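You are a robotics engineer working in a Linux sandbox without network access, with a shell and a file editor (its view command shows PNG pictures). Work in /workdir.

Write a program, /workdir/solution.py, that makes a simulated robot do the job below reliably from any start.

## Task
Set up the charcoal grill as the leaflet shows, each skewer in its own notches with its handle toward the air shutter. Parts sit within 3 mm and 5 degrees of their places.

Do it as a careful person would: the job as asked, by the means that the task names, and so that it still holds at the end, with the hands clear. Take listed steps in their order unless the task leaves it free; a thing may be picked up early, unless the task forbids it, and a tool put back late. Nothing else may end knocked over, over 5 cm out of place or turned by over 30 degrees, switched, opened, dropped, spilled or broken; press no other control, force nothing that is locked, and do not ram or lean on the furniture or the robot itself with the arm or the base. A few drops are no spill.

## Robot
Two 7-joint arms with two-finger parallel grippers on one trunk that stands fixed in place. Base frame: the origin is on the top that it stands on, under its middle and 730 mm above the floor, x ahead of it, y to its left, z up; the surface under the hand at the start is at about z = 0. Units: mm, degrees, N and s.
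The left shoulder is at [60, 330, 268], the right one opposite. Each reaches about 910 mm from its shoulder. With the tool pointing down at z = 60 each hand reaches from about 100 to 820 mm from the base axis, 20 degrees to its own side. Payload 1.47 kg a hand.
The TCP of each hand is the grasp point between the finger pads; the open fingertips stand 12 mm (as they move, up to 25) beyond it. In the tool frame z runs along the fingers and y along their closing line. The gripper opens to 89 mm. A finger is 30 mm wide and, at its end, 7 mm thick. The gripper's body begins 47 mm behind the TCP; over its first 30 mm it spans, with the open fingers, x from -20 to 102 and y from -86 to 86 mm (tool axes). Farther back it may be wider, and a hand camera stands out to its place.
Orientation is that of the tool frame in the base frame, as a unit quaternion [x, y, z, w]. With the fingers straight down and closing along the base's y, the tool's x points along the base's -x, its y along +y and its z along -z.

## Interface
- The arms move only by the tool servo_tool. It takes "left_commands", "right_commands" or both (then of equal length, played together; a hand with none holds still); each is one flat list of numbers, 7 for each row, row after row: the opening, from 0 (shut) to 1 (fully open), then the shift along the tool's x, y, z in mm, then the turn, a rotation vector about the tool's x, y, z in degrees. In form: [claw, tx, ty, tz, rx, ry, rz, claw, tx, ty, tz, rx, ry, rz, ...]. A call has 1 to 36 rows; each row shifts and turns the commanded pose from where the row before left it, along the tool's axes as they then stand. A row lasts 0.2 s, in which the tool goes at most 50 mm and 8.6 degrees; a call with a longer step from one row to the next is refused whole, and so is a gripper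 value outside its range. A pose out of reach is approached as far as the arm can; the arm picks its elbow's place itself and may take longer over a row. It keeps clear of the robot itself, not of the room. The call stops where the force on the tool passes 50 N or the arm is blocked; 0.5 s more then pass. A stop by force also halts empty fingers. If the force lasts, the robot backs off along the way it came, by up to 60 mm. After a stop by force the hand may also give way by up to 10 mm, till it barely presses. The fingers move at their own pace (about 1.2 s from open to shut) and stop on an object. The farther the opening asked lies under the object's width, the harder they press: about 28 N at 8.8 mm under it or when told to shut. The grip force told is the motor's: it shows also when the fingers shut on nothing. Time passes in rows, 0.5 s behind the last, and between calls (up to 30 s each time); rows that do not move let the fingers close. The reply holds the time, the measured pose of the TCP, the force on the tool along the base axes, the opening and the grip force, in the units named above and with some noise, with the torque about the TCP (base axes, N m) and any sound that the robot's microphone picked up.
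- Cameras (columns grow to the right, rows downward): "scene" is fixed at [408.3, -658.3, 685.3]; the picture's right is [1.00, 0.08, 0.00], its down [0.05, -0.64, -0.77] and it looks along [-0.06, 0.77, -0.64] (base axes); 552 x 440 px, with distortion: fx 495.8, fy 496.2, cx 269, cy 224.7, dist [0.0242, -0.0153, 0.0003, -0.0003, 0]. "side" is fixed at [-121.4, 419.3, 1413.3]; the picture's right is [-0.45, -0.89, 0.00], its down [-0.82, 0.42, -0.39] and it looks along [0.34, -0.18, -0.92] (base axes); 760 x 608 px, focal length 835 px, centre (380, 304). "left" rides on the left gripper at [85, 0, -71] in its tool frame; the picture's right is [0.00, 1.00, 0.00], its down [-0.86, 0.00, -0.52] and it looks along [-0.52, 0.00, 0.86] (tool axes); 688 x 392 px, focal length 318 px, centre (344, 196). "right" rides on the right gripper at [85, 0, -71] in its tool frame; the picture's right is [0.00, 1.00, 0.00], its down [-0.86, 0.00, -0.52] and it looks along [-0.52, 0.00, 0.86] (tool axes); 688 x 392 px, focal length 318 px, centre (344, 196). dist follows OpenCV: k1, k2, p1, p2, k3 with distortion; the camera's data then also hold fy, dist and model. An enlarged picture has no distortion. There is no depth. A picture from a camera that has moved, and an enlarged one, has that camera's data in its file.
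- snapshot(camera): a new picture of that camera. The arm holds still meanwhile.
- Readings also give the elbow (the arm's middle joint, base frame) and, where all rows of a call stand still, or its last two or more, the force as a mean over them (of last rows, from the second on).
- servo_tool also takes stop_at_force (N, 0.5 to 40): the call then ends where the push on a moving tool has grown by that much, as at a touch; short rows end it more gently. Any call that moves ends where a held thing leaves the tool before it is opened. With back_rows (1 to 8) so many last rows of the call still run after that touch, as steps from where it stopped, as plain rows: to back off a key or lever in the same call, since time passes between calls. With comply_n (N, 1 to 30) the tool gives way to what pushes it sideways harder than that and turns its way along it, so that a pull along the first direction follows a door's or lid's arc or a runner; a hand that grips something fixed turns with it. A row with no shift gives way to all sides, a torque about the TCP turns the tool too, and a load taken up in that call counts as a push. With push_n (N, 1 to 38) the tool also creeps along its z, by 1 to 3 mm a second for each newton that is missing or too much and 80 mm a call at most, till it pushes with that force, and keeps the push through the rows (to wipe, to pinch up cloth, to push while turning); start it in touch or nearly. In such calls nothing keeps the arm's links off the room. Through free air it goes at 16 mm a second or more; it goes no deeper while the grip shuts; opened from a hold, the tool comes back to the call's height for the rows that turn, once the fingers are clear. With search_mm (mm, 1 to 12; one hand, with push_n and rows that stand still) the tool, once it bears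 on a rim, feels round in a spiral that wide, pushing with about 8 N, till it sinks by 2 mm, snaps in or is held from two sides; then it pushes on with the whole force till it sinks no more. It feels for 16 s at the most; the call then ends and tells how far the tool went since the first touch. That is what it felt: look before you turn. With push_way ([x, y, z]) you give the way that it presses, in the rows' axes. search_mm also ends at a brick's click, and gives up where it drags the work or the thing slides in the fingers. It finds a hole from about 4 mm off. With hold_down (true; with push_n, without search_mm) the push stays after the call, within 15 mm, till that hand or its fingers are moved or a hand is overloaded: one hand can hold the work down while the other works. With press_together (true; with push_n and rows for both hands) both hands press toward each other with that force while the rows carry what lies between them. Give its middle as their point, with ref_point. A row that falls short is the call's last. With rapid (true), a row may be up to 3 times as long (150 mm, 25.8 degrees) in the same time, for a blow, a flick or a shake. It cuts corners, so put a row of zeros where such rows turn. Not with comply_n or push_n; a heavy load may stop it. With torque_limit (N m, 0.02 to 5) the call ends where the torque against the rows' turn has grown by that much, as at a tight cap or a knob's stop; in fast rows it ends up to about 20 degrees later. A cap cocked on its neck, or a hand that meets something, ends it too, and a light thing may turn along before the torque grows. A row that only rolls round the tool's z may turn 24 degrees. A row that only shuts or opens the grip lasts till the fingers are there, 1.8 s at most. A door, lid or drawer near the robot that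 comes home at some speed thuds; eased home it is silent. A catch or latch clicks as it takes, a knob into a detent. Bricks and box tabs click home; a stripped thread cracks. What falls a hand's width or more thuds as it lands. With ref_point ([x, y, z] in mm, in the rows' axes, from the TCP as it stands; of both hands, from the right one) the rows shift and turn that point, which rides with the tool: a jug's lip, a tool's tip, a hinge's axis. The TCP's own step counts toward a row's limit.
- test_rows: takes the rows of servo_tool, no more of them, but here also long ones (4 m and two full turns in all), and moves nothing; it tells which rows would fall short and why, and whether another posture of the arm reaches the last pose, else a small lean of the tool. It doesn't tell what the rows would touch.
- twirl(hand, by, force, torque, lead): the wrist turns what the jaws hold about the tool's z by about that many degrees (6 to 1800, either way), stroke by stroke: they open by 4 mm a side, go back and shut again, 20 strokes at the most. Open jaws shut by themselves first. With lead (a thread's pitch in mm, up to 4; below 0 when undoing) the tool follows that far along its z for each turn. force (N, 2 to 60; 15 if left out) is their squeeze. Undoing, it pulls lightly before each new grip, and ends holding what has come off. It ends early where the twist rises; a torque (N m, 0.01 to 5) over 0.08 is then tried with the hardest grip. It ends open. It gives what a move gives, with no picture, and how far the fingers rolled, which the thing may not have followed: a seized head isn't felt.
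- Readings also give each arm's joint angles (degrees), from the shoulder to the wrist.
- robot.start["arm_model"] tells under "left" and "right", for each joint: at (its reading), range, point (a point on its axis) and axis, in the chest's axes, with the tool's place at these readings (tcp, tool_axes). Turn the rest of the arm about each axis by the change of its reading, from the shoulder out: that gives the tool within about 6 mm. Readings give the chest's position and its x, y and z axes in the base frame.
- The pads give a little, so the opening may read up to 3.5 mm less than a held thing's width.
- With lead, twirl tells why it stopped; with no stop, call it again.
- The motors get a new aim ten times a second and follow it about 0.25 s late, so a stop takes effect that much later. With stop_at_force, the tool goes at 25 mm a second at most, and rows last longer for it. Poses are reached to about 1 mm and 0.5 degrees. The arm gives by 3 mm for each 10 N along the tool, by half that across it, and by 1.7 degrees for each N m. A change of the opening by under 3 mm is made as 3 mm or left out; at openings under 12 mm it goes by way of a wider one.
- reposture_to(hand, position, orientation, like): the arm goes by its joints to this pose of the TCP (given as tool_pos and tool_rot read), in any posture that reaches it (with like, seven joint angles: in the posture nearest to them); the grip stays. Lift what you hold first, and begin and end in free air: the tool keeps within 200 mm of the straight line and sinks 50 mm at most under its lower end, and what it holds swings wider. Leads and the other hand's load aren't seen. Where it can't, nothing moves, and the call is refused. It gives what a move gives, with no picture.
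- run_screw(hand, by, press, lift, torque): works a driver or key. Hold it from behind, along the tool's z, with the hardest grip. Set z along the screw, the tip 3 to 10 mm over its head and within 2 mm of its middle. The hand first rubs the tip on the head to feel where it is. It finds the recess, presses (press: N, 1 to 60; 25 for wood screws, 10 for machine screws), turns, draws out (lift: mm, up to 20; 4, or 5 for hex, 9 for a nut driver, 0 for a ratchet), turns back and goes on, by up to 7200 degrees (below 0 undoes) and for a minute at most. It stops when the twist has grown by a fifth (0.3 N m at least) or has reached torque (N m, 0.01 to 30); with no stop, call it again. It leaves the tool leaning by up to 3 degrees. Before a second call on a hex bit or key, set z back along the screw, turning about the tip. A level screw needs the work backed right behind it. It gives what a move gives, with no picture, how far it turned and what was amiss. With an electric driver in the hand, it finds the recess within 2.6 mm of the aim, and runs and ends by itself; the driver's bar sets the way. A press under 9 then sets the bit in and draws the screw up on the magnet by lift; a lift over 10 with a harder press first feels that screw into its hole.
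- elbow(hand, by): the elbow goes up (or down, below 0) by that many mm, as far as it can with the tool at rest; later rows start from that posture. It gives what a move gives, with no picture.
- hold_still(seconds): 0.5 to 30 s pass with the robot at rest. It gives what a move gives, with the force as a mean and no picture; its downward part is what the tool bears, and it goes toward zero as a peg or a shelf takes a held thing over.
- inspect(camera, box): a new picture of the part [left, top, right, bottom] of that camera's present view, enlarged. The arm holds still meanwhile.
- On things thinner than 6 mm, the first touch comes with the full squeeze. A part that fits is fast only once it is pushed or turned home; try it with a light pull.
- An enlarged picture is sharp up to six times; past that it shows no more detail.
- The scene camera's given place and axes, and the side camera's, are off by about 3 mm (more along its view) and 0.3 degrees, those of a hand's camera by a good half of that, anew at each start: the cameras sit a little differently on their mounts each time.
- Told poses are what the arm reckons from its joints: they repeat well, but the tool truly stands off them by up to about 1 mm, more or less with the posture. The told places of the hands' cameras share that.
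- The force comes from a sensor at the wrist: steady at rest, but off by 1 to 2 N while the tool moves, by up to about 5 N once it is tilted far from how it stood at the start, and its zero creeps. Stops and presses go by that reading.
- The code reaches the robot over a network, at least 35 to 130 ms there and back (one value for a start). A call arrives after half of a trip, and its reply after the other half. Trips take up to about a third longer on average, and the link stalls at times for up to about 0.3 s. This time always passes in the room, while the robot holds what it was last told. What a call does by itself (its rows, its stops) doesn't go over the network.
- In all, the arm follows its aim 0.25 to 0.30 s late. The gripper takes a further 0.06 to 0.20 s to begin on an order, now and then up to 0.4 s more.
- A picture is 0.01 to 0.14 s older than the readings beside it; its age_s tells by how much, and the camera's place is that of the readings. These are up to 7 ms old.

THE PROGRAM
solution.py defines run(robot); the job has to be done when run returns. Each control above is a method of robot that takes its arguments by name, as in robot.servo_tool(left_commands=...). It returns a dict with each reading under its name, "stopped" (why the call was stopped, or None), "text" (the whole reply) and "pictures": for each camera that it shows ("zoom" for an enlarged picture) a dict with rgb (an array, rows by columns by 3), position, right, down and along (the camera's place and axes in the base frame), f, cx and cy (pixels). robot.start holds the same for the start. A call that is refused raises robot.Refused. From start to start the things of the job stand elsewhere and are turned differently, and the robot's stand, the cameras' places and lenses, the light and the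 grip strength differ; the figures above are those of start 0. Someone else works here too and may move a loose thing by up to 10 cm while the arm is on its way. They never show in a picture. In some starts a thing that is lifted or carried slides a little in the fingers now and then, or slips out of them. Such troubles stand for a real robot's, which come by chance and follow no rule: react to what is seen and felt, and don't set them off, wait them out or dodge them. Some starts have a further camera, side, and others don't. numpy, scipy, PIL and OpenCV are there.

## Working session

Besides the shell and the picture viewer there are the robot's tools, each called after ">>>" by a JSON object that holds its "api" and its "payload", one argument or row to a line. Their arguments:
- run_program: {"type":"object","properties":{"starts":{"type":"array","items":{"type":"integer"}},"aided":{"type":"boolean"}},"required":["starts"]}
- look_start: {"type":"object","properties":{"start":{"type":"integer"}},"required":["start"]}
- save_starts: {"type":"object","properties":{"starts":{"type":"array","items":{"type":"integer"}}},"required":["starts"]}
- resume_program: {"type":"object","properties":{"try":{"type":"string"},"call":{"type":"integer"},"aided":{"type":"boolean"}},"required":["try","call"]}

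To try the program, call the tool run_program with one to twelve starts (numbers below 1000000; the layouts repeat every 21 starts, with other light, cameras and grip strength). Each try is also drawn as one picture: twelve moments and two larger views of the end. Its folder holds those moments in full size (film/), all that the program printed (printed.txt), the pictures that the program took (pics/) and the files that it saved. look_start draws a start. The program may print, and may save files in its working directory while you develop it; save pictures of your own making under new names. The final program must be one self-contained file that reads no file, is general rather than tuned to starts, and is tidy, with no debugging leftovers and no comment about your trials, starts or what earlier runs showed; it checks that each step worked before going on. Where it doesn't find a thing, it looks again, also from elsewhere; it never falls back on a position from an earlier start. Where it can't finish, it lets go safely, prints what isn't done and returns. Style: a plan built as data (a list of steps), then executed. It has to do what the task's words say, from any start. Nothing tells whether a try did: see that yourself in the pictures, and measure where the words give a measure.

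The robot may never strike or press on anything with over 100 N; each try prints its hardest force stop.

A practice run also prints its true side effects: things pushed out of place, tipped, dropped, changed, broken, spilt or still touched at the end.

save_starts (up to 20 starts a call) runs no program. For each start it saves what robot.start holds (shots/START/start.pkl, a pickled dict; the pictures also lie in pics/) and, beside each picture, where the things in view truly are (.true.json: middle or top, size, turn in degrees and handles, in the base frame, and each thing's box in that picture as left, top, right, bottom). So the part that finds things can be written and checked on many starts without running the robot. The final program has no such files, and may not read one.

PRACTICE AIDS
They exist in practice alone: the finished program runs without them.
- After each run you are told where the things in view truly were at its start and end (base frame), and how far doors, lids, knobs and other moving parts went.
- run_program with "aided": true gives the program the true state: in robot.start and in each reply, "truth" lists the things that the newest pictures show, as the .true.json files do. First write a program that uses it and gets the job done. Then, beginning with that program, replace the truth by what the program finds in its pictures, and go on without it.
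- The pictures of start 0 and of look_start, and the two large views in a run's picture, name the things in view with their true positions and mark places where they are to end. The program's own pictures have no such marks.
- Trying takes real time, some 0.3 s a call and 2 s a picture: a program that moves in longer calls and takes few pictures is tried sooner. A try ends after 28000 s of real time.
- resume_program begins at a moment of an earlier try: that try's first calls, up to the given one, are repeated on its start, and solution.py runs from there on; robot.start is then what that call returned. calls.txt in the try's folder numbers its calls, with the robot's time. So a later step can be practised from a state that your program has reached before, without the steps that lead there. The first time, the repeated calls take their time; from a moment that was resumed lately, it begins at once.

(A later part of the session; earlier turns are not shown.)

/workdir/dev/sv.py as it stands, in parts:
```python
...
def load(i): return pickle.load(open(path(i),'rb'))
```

>>> {"api": "resume_program", "payload": {
  "try": "064_start193",
  "call": 503,
  "aided": true
}}

```text
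start 193: the program ran to its end; ended at 1365 s after 432 calls; force stops 0; side effects: none; picture: runs/066_start193/film.png
truly, at the start (base frame, mm): clay table grill middle [298.0, 271.0, 62.0], turned -161.0 degrees; iron fire grate middle [138.0, 595.0, 16.0], turned 99.0 degrees; air shutter middle [611.0, 152.0, 4.0], turned -55.0 degrees; notched rail middle [380.0, 582.0, 20.0], turned -83.0 degrees; charcoal stick middle [544.0, 5.0, 13.0], turned 168.0 degrees; notched rail middle [428.0, 588.0, 20.0], turned -83.0 degrees; charcoal stick middle [417.0, -267.0, 13.0], turned -172.0 degrees; chicken skewer middle [296.0, -222.0, 13.0], turned 92.0 degrees; pepper skewer middle [302.0, 102.0, 13.0], turned 97.0 degrees; meatball skewer middle [208.0, -28.0, 21.0], turned -78.0 degrees; shutter stand middle [445.0, 15.0, 20.0], turned -90.0 degrees; skewer plate middle [236.0, -91.0, 5.0], turned -78.0 degrees
truly, at the end (base frame, mm): clay table grill middle [298.0, 271.0, 62.0], turned -161.0 degrees; iron fire grate middle [300.0, 266.0, 82.0], turned 19.0 degrees; air shutter middle [273.0, 345.0, 60.0], turned -161.0 degrees; notched rail middle [318.0, 212.0, 124.0], turned -161.0 degrees; charcoal stick middle [357.0, 286.0, 84.0], turned -162.0 degrees; notched rail middle [280.0, 323.0, 124.0], turned -161.0 degrees; charcoal stick middle [240.0, 247.0, 84.0], turned -161.0 degrees; chicken skewer middle [356.0, 301.0, 129.0], turned 19.0 degrees; pepper skewer middle [295.0, 280.0, 129.0], turned -161.0 degrees; meatball skewer middle [208.0, -29.0, 22.0], turned -78.0 degrees; skewer plate middle [236.0, -91.0, 5.0], turned -78.0 degrees; shutter stand middle [445.0, 15.0, 20.0], turned -90.0 degrees
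25.2 (25.2, 0.1) 25.20 0.06 sd 0.05
25.2 (25.2, 0.0) 25.20 0.09 sd 0.05
25.2 (25.2, 0.1) 25.20 0.06 sd 0.05
25.2 (25.2, 0.2) 25.20 0.11 sd 0.07
25.0 (25.2, 0.0) 25.20 0.09 sd 0.05
25.0 (25.2, 0.0) 25.20 0.02 sd 0.04
25.0 (25.2, 0.2) 25.20 0.06 sd 0.05
25.0 (25.2, 0.0) 25.20 0.06 sd 0.05
24.8 (25.2, 0.0) 25.20 0.08 sd 0.07
24.8 (25.2, 0.0) 25.20 0.06 sd 0.07
24.8 (25.2, 0.1) 25.20 0.07 sd 0.06
24.8 (25.2, 0.1) 25.20 0.05 sd 0.05
24.6 (24.4, 0.9) 24.40 0.66 sd 0.32
24.6 (24.8, 0.8) 24.80 0.53 sd 0.13
24.6 (24.8, 0.1) 24.80 0.55 sd 0.36
24.6 (24.8, 0.1) 24.80 0.29 sd 0.21
24.4 (24.8, 0.0) 24.80 0.02 sd 0.04
24.4 (24.8, 0.0) 24.80 0.05 sd 0.07
24.4 (24.8, 0.0) 24.80 0.06 sd 0.05
24.4 (24.8, 0.1) 24.80 0.03 sd 0.05
24.2 (24.0, 0.1) 24.04 0.80 sd 0.22
24.2 (24.4, 0.9) 24.40 0.59 sd 0.33
24.2 (24.8, 0.4) 24.72 0.55 sd 0.33
24.2 (24.8, 1.3) 24.80 0.78 sd 0.22
24.0 (24.0, 0.7) 24.00 0.58 sd 0.18
24.0 (24.4, 0.2) 24.40 0.53 sd 0.26
24.0 (24.4, 0.8) 24.40 0.62 sd 0.28
24.0 (24.8, 0.5) 24.80 0.56 sd 0.32
23.8 (24.0, 0.3) 24.00 0.72 sd 0.25
23.8 (24.0, 0.4) 24.24 0.75 sd 0.22
23.8 (24.4, 0.9) 24.40 0.62 sd 0.32
23.8 (23.6, 1.1) 23.60 0.94 sd 0.16
23.6 (20.8, 16.5) 23.60 0.07 sd 0.05
23.6 (23.6, 0.1) 23.60 0.05 sd 0.05
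23.6 (23.6, 0.1) 23.60 0.05 sd 0.05
23.6 (23.6, 0.0) 23.60 0.08 sd 0.04
```

```bash
cd /workdir && cp /tmp/final_v1.py solution.py && cp -r src /tmp/src_ctx10a && ls runs/064_start194/pics | tail -6 && ls runs/064_start188/pics | tail -6 && cat > /tmp/m.py <<'EOF'
import cv2,glob,numpy as np
ims=[]
for s in (194,188):
    f=sorted(glob.glob(f'/workdir/runs/064_start{s}/pics/*.png'),key=lambda p:int(p.split('/')[-1].split('_')[0]))[-2:]
    print(f); ims.append(np.hstack([cv2.imread(p) for p in f]))
cv2.imwrite('/workdir/v/a.png',np.vstack(ims))
EOF
dev/py /tmp/m.py
```

```text
679_left.json
679_left.png
696_left.json
696_left.png
700_left.json
700_left.png
778_left.json
778_left.png
781_left.json
781_left.png
785_left.json
785_left.png
['/workdir/runs/064_start194/pics/696_left.png', '/workdir/runs/064_start194/pics/700_left.png']
['/workdir/runs/064_start188/pics/781_left.png', '/workdir/runs/064_start188/pics/785_left.png']
```

View /workdir/v/a.png

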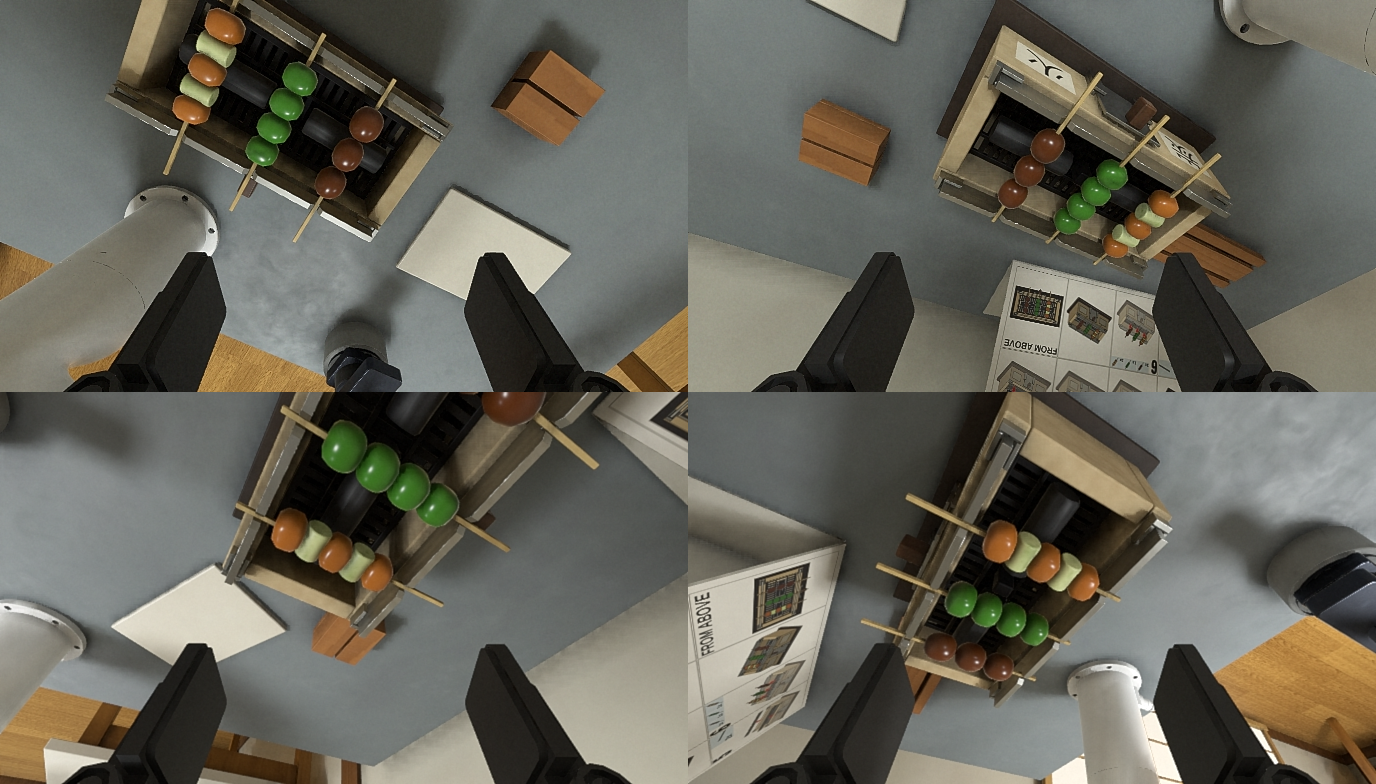

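View /workdir/runs/064_start191/film.png

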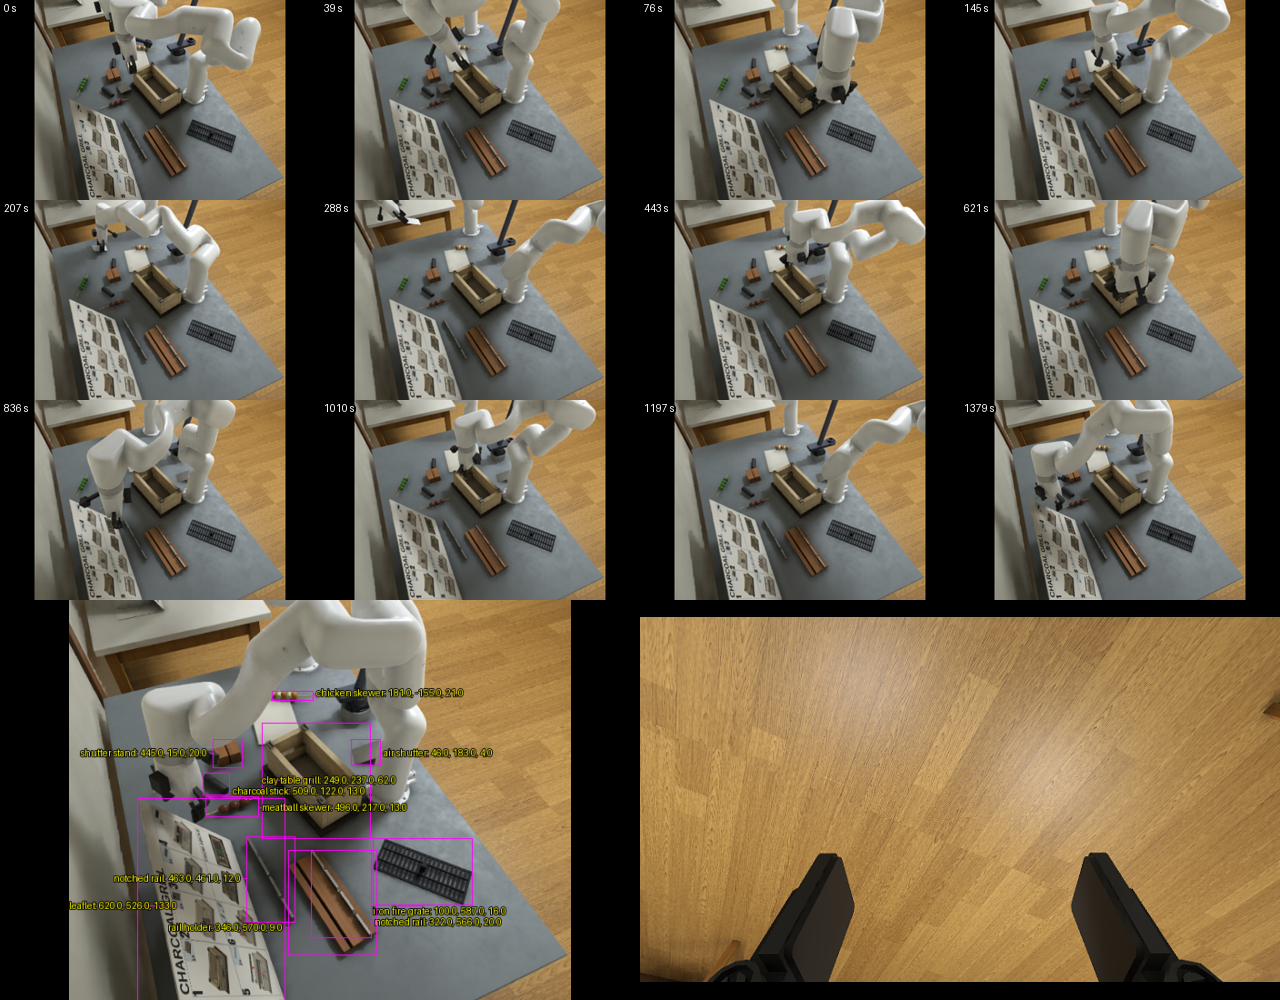

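```bash
cd /workdir && sed -n 1,92p src/h_job.py; cat src/g_scene.py
```

```text
# ---------------------------------------------------------------- the job

@dataclass(eq=False)
class Step:
    name: str
    kind: Kind
    place: np.ndarray       # in the grill's frame
    entry: float            # how high above its place the part first comes near the grill
    drop: float = 0.0       # how far it slides down its guides by itself
    snug: bool = False      # it goes into a slot, which may have to be felt for
    aside: float = 0.0      # how far in front of its place it comes down, to pass the top of the wall
    lead: float = 0.0       # how far at most its foot is leant to touch that wall, which then guides it into the slot

    def admits(self, place, T, within=2.0):
        """Whether the part at T counts as in its place; one in a slot does anywhere within the slot's play."""
        error, points = offset(place, T), self.kind.shape.points
        if self.snug:
            return norm(apply(T, points) - apply(place, points), axis=1).max() < 6
        return norm(error[:2]) < within and error[2] < 2.5 and norm(error[3:]) < 4


SCENE = [('grill', GRILL, None), ('leaflet', LEAFLET, None), ('rail holder', HOLDER, None), ('shutter stand', STAND, None),
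         ('plate', PLATE, None), ('grate', GRATE, None), ('pepper skewer', PEPPER, PLATE), ('chicken skewer', CHICKEN, PLATE),
         ('meatball skewer', MEATBALL, PLATE), ('rail', RAIL, HOLDER), ('rail', RAIL, HOLDER),
         ('charcoal stick', CHARCOAL, PLATE), ('charcoal stick', CHARCOAL, PLATE), ('air shutter', SHUTTER, PLATE)]

PLAN = [
    Step('air shutter into its guides', SHUTTER, pose((0, -70, 14)), entry=50, drop=29, snug=True, aside=7, lead=12),
    Step('grate onto the ledges', GRATE, pose((0, 0, 66)), entry=46.2, snug=True),
    Step('first charcoal stick onto the grate', CHARCOAL, pose((-61.2, 0, 85), z=90), entry=6),
    Step('second charcoal stick onto the grate', CHARCOAL, pose((61.2, 0, 85), z=90), entry=6),
    Step('back rail into its brackets', RAIL, pose((0, 58.5, 112.2)), entry=10.4, snug=True),
    Step('front rail into its brackets', RAIL, pose((0, -58.5, 112.2)), entry=10.4, snug=True),
    Step('chicken skewer into the left notches', CHICKEN, pose((-65, -0.5, 130)), entry=8),
    Step('pepper skewer into the middle notches', PEPPER, pose((0, -0.5, 130)), entry=8),
    Step('meatball skewer into the right notches', MEATBALL, pose((65, -0.3, 130)), entry=8),
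]
CARRY = 160         # the height at which a part's lowest point travels
TRIES = 12          # for each step
GUARD = 8           # N; a way down through free air ends at this push


def approach(tool, by):
    """The pose so far back from a grasp, on the steepest way that keeps the thing between the fingers."""
    return pose(by * unit(Z - tool[2, 1] * tool[:3, 1])) @ tool


def from_above(T, grasps):
    """A cost that rules out the grasps which do not come from above on a thing in this pose."""
    return np.array([0 if (T @ grasp.tool)[2, 2] < -0.3 else np.inf for grasp in grasps])


def touches(thing, ways):
    """Grasps that only set the shut fingers on top of a thing, closing along each of the ways."""
    points = apply(thing.pose, surface_points(thing.kind.shape.boxes, 3))
    top = np.r_[thing.middle[:2], points[np.argsort(norm((points - thing.middle)[:, :2], axis=1))[:20], 2].max()]
    return when_lying(thing.pose, [touch for way in ways for aside in (0, 4.5, -4.5)
                                   for touch in grasps(top + aside * way, [way], 0, abs(aside) / 3)])


def shoves(thing, way):
    """Grasps that set the shut fingers just behind a thing, to push it along a way; best with the camera in front."""
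    points, across = apply(thing.pose, surface_points(thing.kind.shape.boxes, 3)), np.cross(Z, way)
    points = points[np.abs((points - thing.middle) @ across) < 8]
    rear = points[points @ way < (points @ way).min() + 5]
    tips = np.r_[(rear.mean(0) - 22 * way)[:2], max(rear[:, 2].min(), 0) + 5]
    return when_lying(thing.pose, [shove for closing, cost in ((-across, 0), (across, 2))
                                   for shove in grasps(tips, [closing], 0, cost, (0, 15, -15, 30, -30), (0,), tips[2], deep=True)])


def lift(kind, T):
    """How far a thing is raised from a pose before it travels."""
    return max(CARRY - apply(T, kind.shape.points)[:, 2].min(), 90)


class Job:
    def __init__(self, robot):
        self.body = Body(robot)
        self.eyes = Eyes(self.body)
        self.things = self.body.things
        self.parts = {}                 # the part that each step has put into the grill
        self.setbacks = Counter()       # of the hands and the grasps, in the present step

    @property
    def grill(self):
        return self.things[0]

    def places(self, step):
        """The poses in which a step's part may be let go."""
        return [raised(self.grill.pose @ step.place @ twin, step.drop) for twin in step.kind.twins]


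# ---------------------------------------------------------------- keeping track of the things

STATIONS = ((420, -60, 180), (420, 240, 180), (400, 530, 180), (240, 560, 0), (250, 130, 0))    # x, y to the own side, heading
UNSEEN = pose((400, 0, -100))       # until a thing is found, it is kept under the table, where it is in nobody's way


class Eyes:
    """Finds the things with the hand cameras and keeps their poses up to date."""

    def __init__(self, body):
        self.body, self.things = body, body.things
        self.low = self.high = None     # the corners of the table
        self.random = np.random.default_rng(0)

    def others(self, thing):
        return [other for other in self.things if other.pose is not thing.pose]

    def picture(self, hand):
        self.body.call('hold_still', seconds=0.7)
        picture = Picture(self.body.robot.snapshot(camera=hand.name)['pictures'][hand.name], hand.tool, hand.opening, hand.mount)
        if hand.table_colour is not None:
            picture.balance(hand.table_colour)
        keep(self, hand, picture)  #D
        return picture

    def overview(self, hand):
        """Pictures of the hand's side of the table from high above. The first ones also calibrate its camera."""
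        self.body.park(self.body.other(hand))
        pictures = []
        for x, y, toward in STATIONS:
            spot = np.array([x, y * hand.side, 0.0])
            goals = [view(spot + z * Z + out * X, spot, toward + turn) for z in (520, 470) for out in (0, 70) for turn in (0, 30, -30)]
            if self.body.reach(hand, goals, np.arange(len(goals)) / 2):
                pictures.append(self.picture(hand))
        if hand.table_colour is None:
            hand.table_colour = table_colour(pictures)
            for picture in pictures:
                picture.balance(hand.table_colour)
            hand.mount = camera_mount(pictures)
            for picture in pictures:
                picture.mount = hand.mount
        return pictures

    def measure_table(self, pictures):
        """Finds the table's edges, and with them the walls. The far edge is looked for on the right, clear of the leaflet."""
        right, left = table_ends(pictures)
        spot = np.array([NEAREST_WALL, right + 330, 0])
        for distance in (500, 560, 470):
            pictures = self.look(self.nearest_hand(spot), spot, distance)
            if back := pictures and table_back(pictures, spot[1]):
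                break
        note('table', right, left, back)  #D
        back = back or NEAREST_WALL
        self.low, self.high = np.array([20, right + 10]), np.array([back - 60, left - 10])
        self.body.walls = surroundings(right, left, back)

    def on_table(self, point):
        """Whether a point is over the table and well clear of its ends."""
        return self.low[0] < point[0] and self.low[1] + 40 < point[1] < self.high[1] - 40

    def survey(self, wanted):
        """Finds all the things, given as (name, kind, the kind of thing that it may lie on)."""
        pictures = [picture for hand in self.body.hands for picture in self.overview(hand)]
        self.measure_table(pictures)
        unsure = []
        for name, kind, support in wanted:
            found = find(kind, pictures, self.low, self.high, self.things, [thing for thing in self.things if thing.kind is support])
            sureness, T = found[0] if found else (0, UNSEEN)
            self.things.append(Thing(name, kind, T.copy()))
            unsure += self.things[-1:] * (sureness < SURE)
            report(self.things[-1], sureness)  #D
        for thing in self.things:
            if thing in unsure:
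                with suppress(Trouble):
                    self.locate(thing)
            if thing.kind is LEAFLET:
                del self.body.keep_off[0]

    def look(self, hand, point, distance, besides=()):
        """Two pictures of a point, from directions unlike each other and those of the pictures besides."""
        self.body.park(self.body.other(hand))
        towards = np.repeat(range(0, 360, 30), 2)
        ways = np.array([(pose(z=toward) @ pose(y=-lean))[:3, 2] for toward, lean in zip(towards, itertools.cycle((15, 35)))])
        goals = [view(point + distance * way, point + 0.12 * distance * pose(z=toward)[:3, 0], toward) for way, toward in zip(ways, towards)]
        tall = [thing for thing in self.things if thing.kind.tall and norm(thing.middle - point) > 1]
        around, weights = point + 45 * np.array([X, -X, Y, -Y, 0 * Z]), (1, 1, 1, 1, 6)
        hidden = np.array([sum(hidden_by(boxes, apply(inv(T), around), apply(inv(T), point + distance * way)) @ weights
                               for T, boxes in solids(tall)) for way in ways], float)
        pictures = []
        for _ in range(2):
            alike = sum(np.maximum(ways @ unit(picture.pose[:3, 3] - point) - 0.75, 0) for picture in [*besides, *pictures])
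            if self.body.reach(hand, goals, hidden + 40 * alike + self.random.uniform(0, 1.5, len(goals))):
                pictures.append(self.picture(hand))
        return pictures

    def shift(self, thing, T):
        """Gives a thing its new pose; what lies in the grill goes with the grill."""
        for other in self.others(thing):
            if thing.kind is GRILL and other.seated:
                other.pose = T @ inv(thing.pose) @ other.pose
        thing.pose = T

    def check(self, thing, pictures, doubt=2.0):
        """Fits a thing about where it is thought to be. Returns its pose, the sureness and how much of it shows."""
        kind = thing.kind
        rest = min(kind.rests + kind.spills, key=lambda rest: norm(rest[2, :3] - thing.pose[2, :3]))
        tilts = wobble(kind, rest, thing.pose, self.others(thing) if thing.fallen and len(pictures) > 1 else ())
        spread = (doubt, doubt, doubt / 2 if kind.grasps else 0.6, *tilts, doubt / 2)
        return measure(kind.shape, thing.pose, pictures, spread, self.others(thing), thing.pose @ inv(rest) @ pose(rest[2, 3] * Z))

    def aligned(self, pictures, thing):
        """The pictures rid of the arm's small errors, so that each shows the thing just where it is thought to be."""
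        pictures = [copy.copy(picture) for picture in pictures]
        for picture in pictures:
            T, sureness, _ = measure(thing.kind.shape, thing.pose, [picture], (2, 2, 2, 0.4, 0.4, 0.4), self.others(thing), pose(thing.middle))
            if sureness > FAINT:
                picture.tool = thing.pose @ inv(T) @ picture.tool
        return pictures

    def sightings(self, thing, pictures, within):
        """Where the pictures may show a thing, up to so far from where it was, each pose after its sureness; the best first.

        A fallen thing is not readily believed to lie along the edges of others or to stand tilted, and never to lie in the wall."""
        kind, others, reach = thing.kind, self.others(thing), within + thing.kind.radius
        middle = thing.middle[:2]
        low, high = np.maximum(middle - reach, self.low), np.clip(self.high, middle + 60, middle + reach)
        if thing.fallen:
            pictures = [picture.without(others) for picture in pictures]
        options = [self.check(thing, pictures)[1::-1]] if pictures else [(0, thing.pose)]
        if pictures and (high - low > 20).all():
            options += find(kind, pictures, low, high, others, others if kind.grasps else (), thing.fallen)
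        return ranked((sureness * np.interp(kind.tilt(T), (15, 45), (1, 0.6)) * (apply(T, kind.shape.middle)[0] < self.high[0] + 56), T)
                      for sureness, T in options)

    def seek(self, thing, pictures, within, least):
        """How surely the pictures show a thing at best, and where. If that is sure enough, the thing is given this pose."""
        sureness, T = self.sightings(thing, pictures, within)[0]
        if sureness > least:
            self.shift(thing, T)
        report(replace(thing, pose=T), sureness)  #D
        return sureness, T

    def review(self, pictures):
        """Checks the things that the pictures show well, and finds again those that have been moved."""
        for thing in self.things:
            near = [picture for picture in pictures if picture.overlooks(thing.middle)]
            if near and not thing.seated and not self.body.holder(thing):
                T, sureness, share = self.check(thing, near)
                if share > 0.6 and sureness > SURE:
                    self.shift(thing, T)
                elif share > 0.6 and sureness < 1.3 * FAINT:
                    self.seek(thing, near, 110, max(SURE, 2 * sureness))

    def nearest_hand(self, point):
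        free = [hand for hand in self.body.hands if not hand.load]
        return min(free, key=lambda hand: abs(norm(point[:2] - hand.arm.shoulder[:2]) - 380))

    def locate(self, thing, enough=SURE):
        """Looks at a thing from near by. Until that is sure enough, it looks at the likely spots round about,
        all over the table, and along the wall behind it."""
        last, middle, glimpses, tried = thing.pose, thing.middle, [], []

        def shows():
            pictures = self.look(self.nearest_hand(thing.middle), thing.middle, 290)
            glimpses.append(self.seek(thing, pictures, 40, enough))
            if glimpses[-1][0] > enough:
                self.review(pictures)
            return glimpses[-1][0] > enough

        def shows_among(sightings, count):
            most = len(tried) + count
            for _, T in sightings:
                if len(tried) < most and all(norm(T[:3, 3] - point) > 50 for point in tried):
                    tried.append(T[:3, 3])
                    self.shift(thing, T)
                    if shows():
                        return True
            return False

        def shows_round(point):
            self.shift(thing, pose(point - middle) @ last)
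            sightings = self.sightings(thing, self.look(self.nearest_hand(point), point, 400), 220)
            return shows_among([sighting for sighting in sightings if sighting[0] > FAINT], 2)

        def shows_anywhere():
            pictures = [picture for hand in self.body.hands if not hand.load for picture in self.overview(hand)]
            self.review(pictures)
            return shows_among(self.sightings(thing, pictures, 2000), 3)

        if shows():
            return
        thing.fallen = bool(thing.kind.grasps)
        if shows_round(middle) or shows_anywhere() or shows_round(np.r_[self.high[0] + 15, middle[1:]]):
            return
        sureness, T = ranked(glimpses)[0]
        self.shift(thing, T if sureness > 1.3 * FAINT else last)
        if sureness <= 1.3 * FAINT:
            raise Lost(f'the {thing.name} is not to be seen')
```

```bash
cd /workdir && ls dev; ls runs/064_start191/pics/*.png | wc -l; grep -c . runs/064_start191/calls.txt; cat dev/py; awk '{printf "%s:%s:%s ", $1,$2,substr($4,1,4)}' runs/064_start191/calls.txt | cut -c1-5200
```

```text
a.py
base.py
build.py
chk.py
cs.sh
drop.py
ed.py
ends.txt
g1.py
g_fing.py
g_grill.py
g_parts.py
geofit.py
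grillpar.pkl
hooks.py
k.py
k0.py
known.pkl
leaf.py
leaf2.py
lg.sh
lib.py
mk_known.py
mont.py
mounts.pkl
only_survey.py
ov.py
py
res.py
rp.py
rs.sh
sm.sh
soft.py
survey_tail.py
sv.py
t0.py
t1.py
t2.py
t3.py
t4.py
t5.py
t_alike.py
t_back.py
t_bias.py
t_coal.py
t_edge.py
t_edge2.py
t_fall.py
t_far.py
t_find.py
t_hand.py
t_inh.py
t_inh2.py
t_load.py
t_low.py
t_meet.py
t_meet2.py
t_meet3.py
t_mount.py
t_mount2.py
t_mount3.py
t_park.py
t_pick.py
t_plan.py
t_put.py
t_rank.py
t_rev.py
t_rev2.py
t_share.py
t_shut.py
t_sim.py
t_skew.py
t_slide.py
t_soft.py
t_stats.py
t_tilt.py
t_ver.py
t_ver2.py
t_z.py
tl.py
tr.py
x1.py
x2.py
x3.py
z.py
114
564
#!/bin/sh
PYTHONPATH=/workdir/dev:$PYTHONPATH OMP_NUM_THREADS=1 OPENBLAS_NUM_THREADS=1 exec python3 "$@"
1:2.2:repo 2:4.9:repo 3:6.7:repo 4:8.4:repo 5:9.9:repo 6:12.8:repo 7:15.7:repo 8:17.1:hold 9:17.2:snap 10:19.4:repo 11:20.7:repo 12:22.1:hold 13:22.2:snap 14:24.8:repo 15:26.4:repo 16:27.7:hold 17:27.9:snap 18:30.7:repo 19:33.4:repo 20:34.8:hold 21:35.0:snap 22:38.8:repo 23:42.5:repo 24:43.9:hold 25:44.1:snap 26:46.4:repo 27:48.8:repo 28:51.6:repo 29:53.2:repo 30:55.4:repo 31:58.4:repo 32:60.7:repo 33:62.0:hold 34:62.1:snap 35:64.3:repo 36:65.6:repo 37:66.9:hold 38:67.1:snap 39:68.7:repo 40:70.5:repo 41:71.8:hold 42:72.0:snap 43:75.6:repo 44:78.4:repo 45:79.7:hold 46:79.9:snap 47:83.6:repo 48:87.3:repo 49:88.7:hold 50:88.8:snap 51:91.4:repo 52:92.7:hold 53:92.8:snap 54:94.6:repo 55:95.9:hold 56:96.0:snap 57:128.1:repo 58:130.1:repo 59:132.2:repo 60:133.7:repo 61:135.2:repo 62:138.3:repo 63:140.6:repo 64:142.0:hold 65:142.1:snap 66:144.5:repo 67:146.9:repo 68:148.2:hold 69:148.4:snap 70:152.5:repo 71:153.8:hold 72:154.0:snap 73:156.6:repo 74:159.2:repo 75:160.5:hold 76:160.7:snap 77:165.5:repo 78:166.9:hold 79:167.1:snap 80:168.6:serv 81:173.9:serv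 82:175.2:hold 83:175.4:snap 84:176.3:serv 85:177.2:serv 86:178.1:serv 87:179.0:serv 88:181.7:serv 89:183.6:serv 90:184.7:hold 91:185.8:hold 92:187.7:serv 93:189.1:hold 94:189.2:snap 95:192.4:serv 96:194.1:repo 97:195.7:repo 98:197.0:hold 99:197.2:snap 100:203.5:serv 101:207.3:serv 102:208.6:serv 103:212.5:serv 104:213.8:serv 105:216.4:repo 106:218.1:repo 107:220.0:repo 108:221.3:hold 109:221.4:snap 110:224.7:repo 111:226.1:hold 112:226.2:snap 113:233.7:repo 114:236.5:repo 115:238.6:repo 116:241.4:repo 117:243.7:repo 118:246.0:repo 119:248.4:repo 120:249.7:hold 121:249.8:snap 122:253.4:repo 123:254.8:hold 124:254.9:snap 125:259.2:repo 126:261.0:repo 127:262.3:hold 128:262.5:snap 129:263.9:serv 130:269.2:serv 131:270.5:hold 132:270.7:snap 133:271.6:serv 134:272.5:serv 135:273.4:serv 136:276.2:serv 137:278.1:serv 138:279.3:hold 139:280.4:hold 140:282.3:serv 141:283.6:hold 142:283.8:snap 143:287.1:serv 144:288.4:repo 145:292.2:repo 146:293.4:hold 147:294.5:hold 148:296.2:serv 149:298.3:serv 150:300.4:repo 151:302.1:repo 152:304.0:repo 153:305.9:repo 154:307.4:repo 155:309.7:repo 156:311.4:repo 157:313.3:repo 158:315.8:repo 159:317.1:hold 160:317.2:snap 161:320.3:repo 162:321.7:hold 163:321.9:snap 164:327.1:repo 165:329.6:repo 166:331.5:repo 167:334.5:repo 168:336.2:repo 169:338.7:repo 170:341.3:repo 171:343.1:repo 172:345.7:repo 173:347.0:hold 174:347.1:snap 175:349.4:repo 176:352.9:repo 177:356.4:repo 178:357.8:hold 179:357.9:snap 180:359.8:repo 181:363.4:repo 182:366.9:repo 183:368.8:repo 184:370.1:hold 185:370.3:snap 186:373.7:repo 187:376.9:repo 188:378.2:hold 189:378.4:snap 190:388.7:repo 191:391.3:repo 192:393.9:repo 193:396.4:repo 194:398.3:repo 195:399.9:repo 196:402.2:repo 197:404.1:repo 198:406.7:repo 199:409.2:repo 200:411.0:repo 201:412.3:hold 202:412.5:snap 203:414.7:serv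 204:420.0:serv 205:421.3:hold 206:421.5:snap 207:422.4:serv 208:428.9:serv 209:433.0:serv 210:436.8:serv 211:438.8:serv 212:441.5:repo 213:442.9:hold 214:443.0:snap 215:446.1:repo 216:447.6:hold 217:447.7:snap 218:455.4:repo 219:457.9:repo 220:459.8:repo 221:462.1:repo 222:463.8:repo 223:465.7:repo 224:468.3:repo 225:470.1:repo 226:472.1:repo 227:473.5:hold 228:473.6:snap 229:475.4:repo 230:476.8:hold 231:476.9:snap 232:491.6:repo 233:494.3:repo 234:496.9:repo 235:498.9:repo 236:500.4:repo 237:502.7:repo 238:504.6:repo 239:506.4:repo 240:509.0:repo 241:510.8:repo 242:512.1:hold 243:512.3:snap 244:514.5:serv 245:519.8:serv 246:521.1:hold 247:521.3:snap 248:522.4:serv 249:523.3:serv 250:524.2:serv 251:525.0:serv 252:531.7:serv 253:535.9:serv 254:540.1:serv 255:542.2:serv 256:543.9:repo 257:545.2:hold 258:545.4:snap 259:547.5:repo 260:548.8:hold 261:549.0:snap 262:554.5:repo 263:556.2:repo 264:558.1:repo 265:561.3:repo 266:562.8:repo 267:564.7:repo 268:566.7:repo 269:569.3:repo 270:571.9:repo 271:573.2:hold 272:573.4:snap 273:575.2:repo 274:576.6:hold 275:576.9:snap 276:586.7:repo 277:589.7:repo 278:591.5:repo 279:593.3:repo 280:595.0:repo 281:596.5:repo 282:599.1:repo 283:600.9:repo 284:603.5:repo 285:605.6:repo 286:606.9:hold 287:607.1:snap 288:609.3:repo 289:610.5:repo 290:611.9:hold 291:612.0:snap 292:613.9:repo 293:615.5:repo 294:616.8:hold 295:617.0:snap 296:620.6:repo 297:623.4:repo 298:624.7:hold 299:624.8:snap 300:628.6:repo 301:632.3:repo 302:633.7:hold 303:633.8:snap 304:635.9:repo 305:638.1:repo 306:640.0:repo 307:641.9:repo 308:643.7:repo 309:645.4:repo 310:648.0:repo 311:649.7:repo 312:652.4:repo 313:653.7:hold 314:653.8:snap 315:656.0:repo 316:657.3:repo 317:658.6:hold 318:658.8:snap 319:660.5:repo 320:662.0:repo 321:663.4:hold 322:663.5:snap 323:667.2:repo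 324:670.0:repo 325:671.3:hold 326:671.4:snap 327:675.2:repo 328:679.0:repo 329:680.3:hold 330:680.4:snap 331:712.3:repo 332:714.1:repo 333:716.0:repo 334:717.7:repo 335:719.2:repo 336:722.8:repo 337:726.4:repo 338:727.7:hold 339:727.9:snap 340:730.6:repo 341:733.4:repo 342:734.9:hold 343:735.1:snap 344:752.6:repo 345:754.0:hold 346:754.1:snap 347:757.0:repo 348:760.0:repo 349:761.3:hold 350:761.4:snap 351:779.3:repo 352:781.9:repo 353:785.1:repo 354:786.6:repo 355:788.6:repo 356:790.7:repo 357:793.6:repo 358:794.7:repo
```

```bash
cd /workdir && awk '$1>358{printf "%s:%s ", $1,substr($4,1,4)}' runs/064_start191/calls.txt | grep -oE "[0-9]+:serv" | tr '\n' ' '; cat > /tmp/m.py <<'EOF'
import cv2,glob,numpy as np,json
f=sorted(glob.glob('/workdir/runs/064_start191/pics/*.png'),key=lambda p:int(p.split('/')[-1].split('_')[0]))
snaps=[int(l.split()[0]) for l in open('/workdir/runs/064_start191/calls.txt') if 'snapshot' in l]
f=f[-len(snaps):]; print(len(f),len(snaps))
D=dict(zip(snaps,f)); ims=[]
import sys
for c in map(int,sys.argv[1:]):
    im=cv2.resize(cv2.imread(D[c]),None,fx=.68,fy=.68,interpolation=cv2.INTER_AREA); cv2.putText(im,str(c),(4,18),0,.6,(0,255,255),2); ims.append(im)
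    j=json.load(open(D[c][:-3]+'json')); print(c,D[c].split('/')[-1],j.get('position'))
while len(ims)%3: ims.append(ims[0]*0)
cv2.imwrite('/workdir/v/a.png',np.vstack([np.hstack(ims[i:i+3]) for i in range(0,len(ims),3)]))
EOF
dev/py /tmp/m.py 142 160 186 189 202 206 214 228 243 247 258 272
```

```text
110 110
142 171_right.png [611.8, -272.1, 91.8]
160 191_left.png [333.9, 381.2, 279.7]Traceback (most recent call last):
  File "/tmp/m.py", line 8, in <module>
    im=cv2.resize(cv2.imread(D[c]),None,fx=.68,fy=.68,interpolation=cv2.INTER_AREA); cv2.putText(im,str(c),(4,18),0,.6,(0,255,255),2); ims.append(im)
                             ~^^^
KeyError: 186
```

View /workdir/v/a.png

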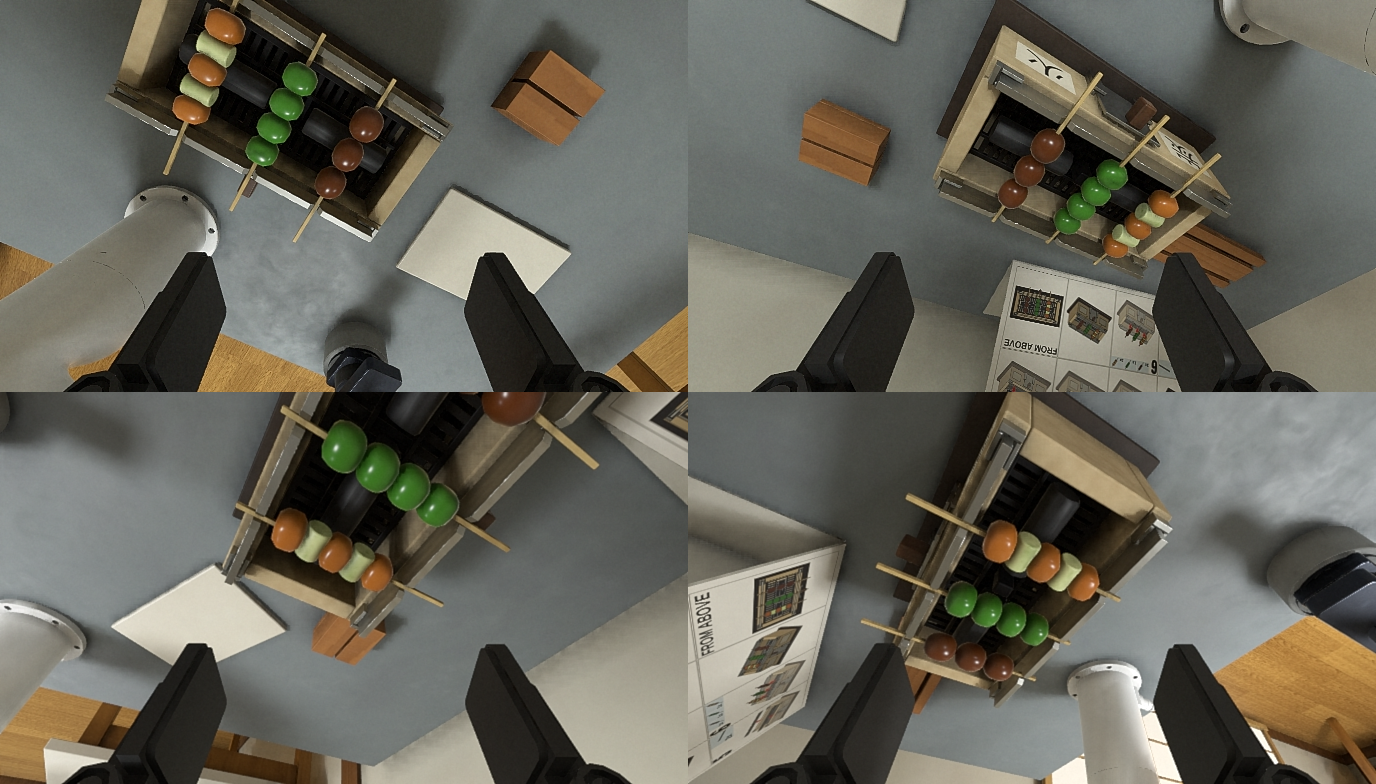

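```bash
cd /workdir && grep -E "servo" runs/064_start191/calls.txt | awk '$1>255{printf "%s ",$1}'; echo; dev/py /tmp/m.py 142 160 185 189 202 206 214 228 243 247 258 272
```

```text
110 110
142 171_right.png [611.8, -272.1, 91.8]
160 191_left.png [333.9, 381.2, 279.7]
185 219_right.png [114.1, 211.5, 295.4]
189 224_right.png [272.5, 67.8, 252.9]
202 238_left.png [147.9, 104.2, 226.0]
206 243_left.png [147.6, 104.0, 111.7]
214 252_left.png [250.5, 162.3, 321.9]
228 267_right.png [248.8, 197.2, 247.1]
243 283_left.png [126.3, 84.3, 225.8]
247 288_left.png [125.6, 83.6, 111.3]
258 299_left.png [333.1, 92.4, 278.8]
272 314_right.png [269.8, 183.1, 342.9]
```

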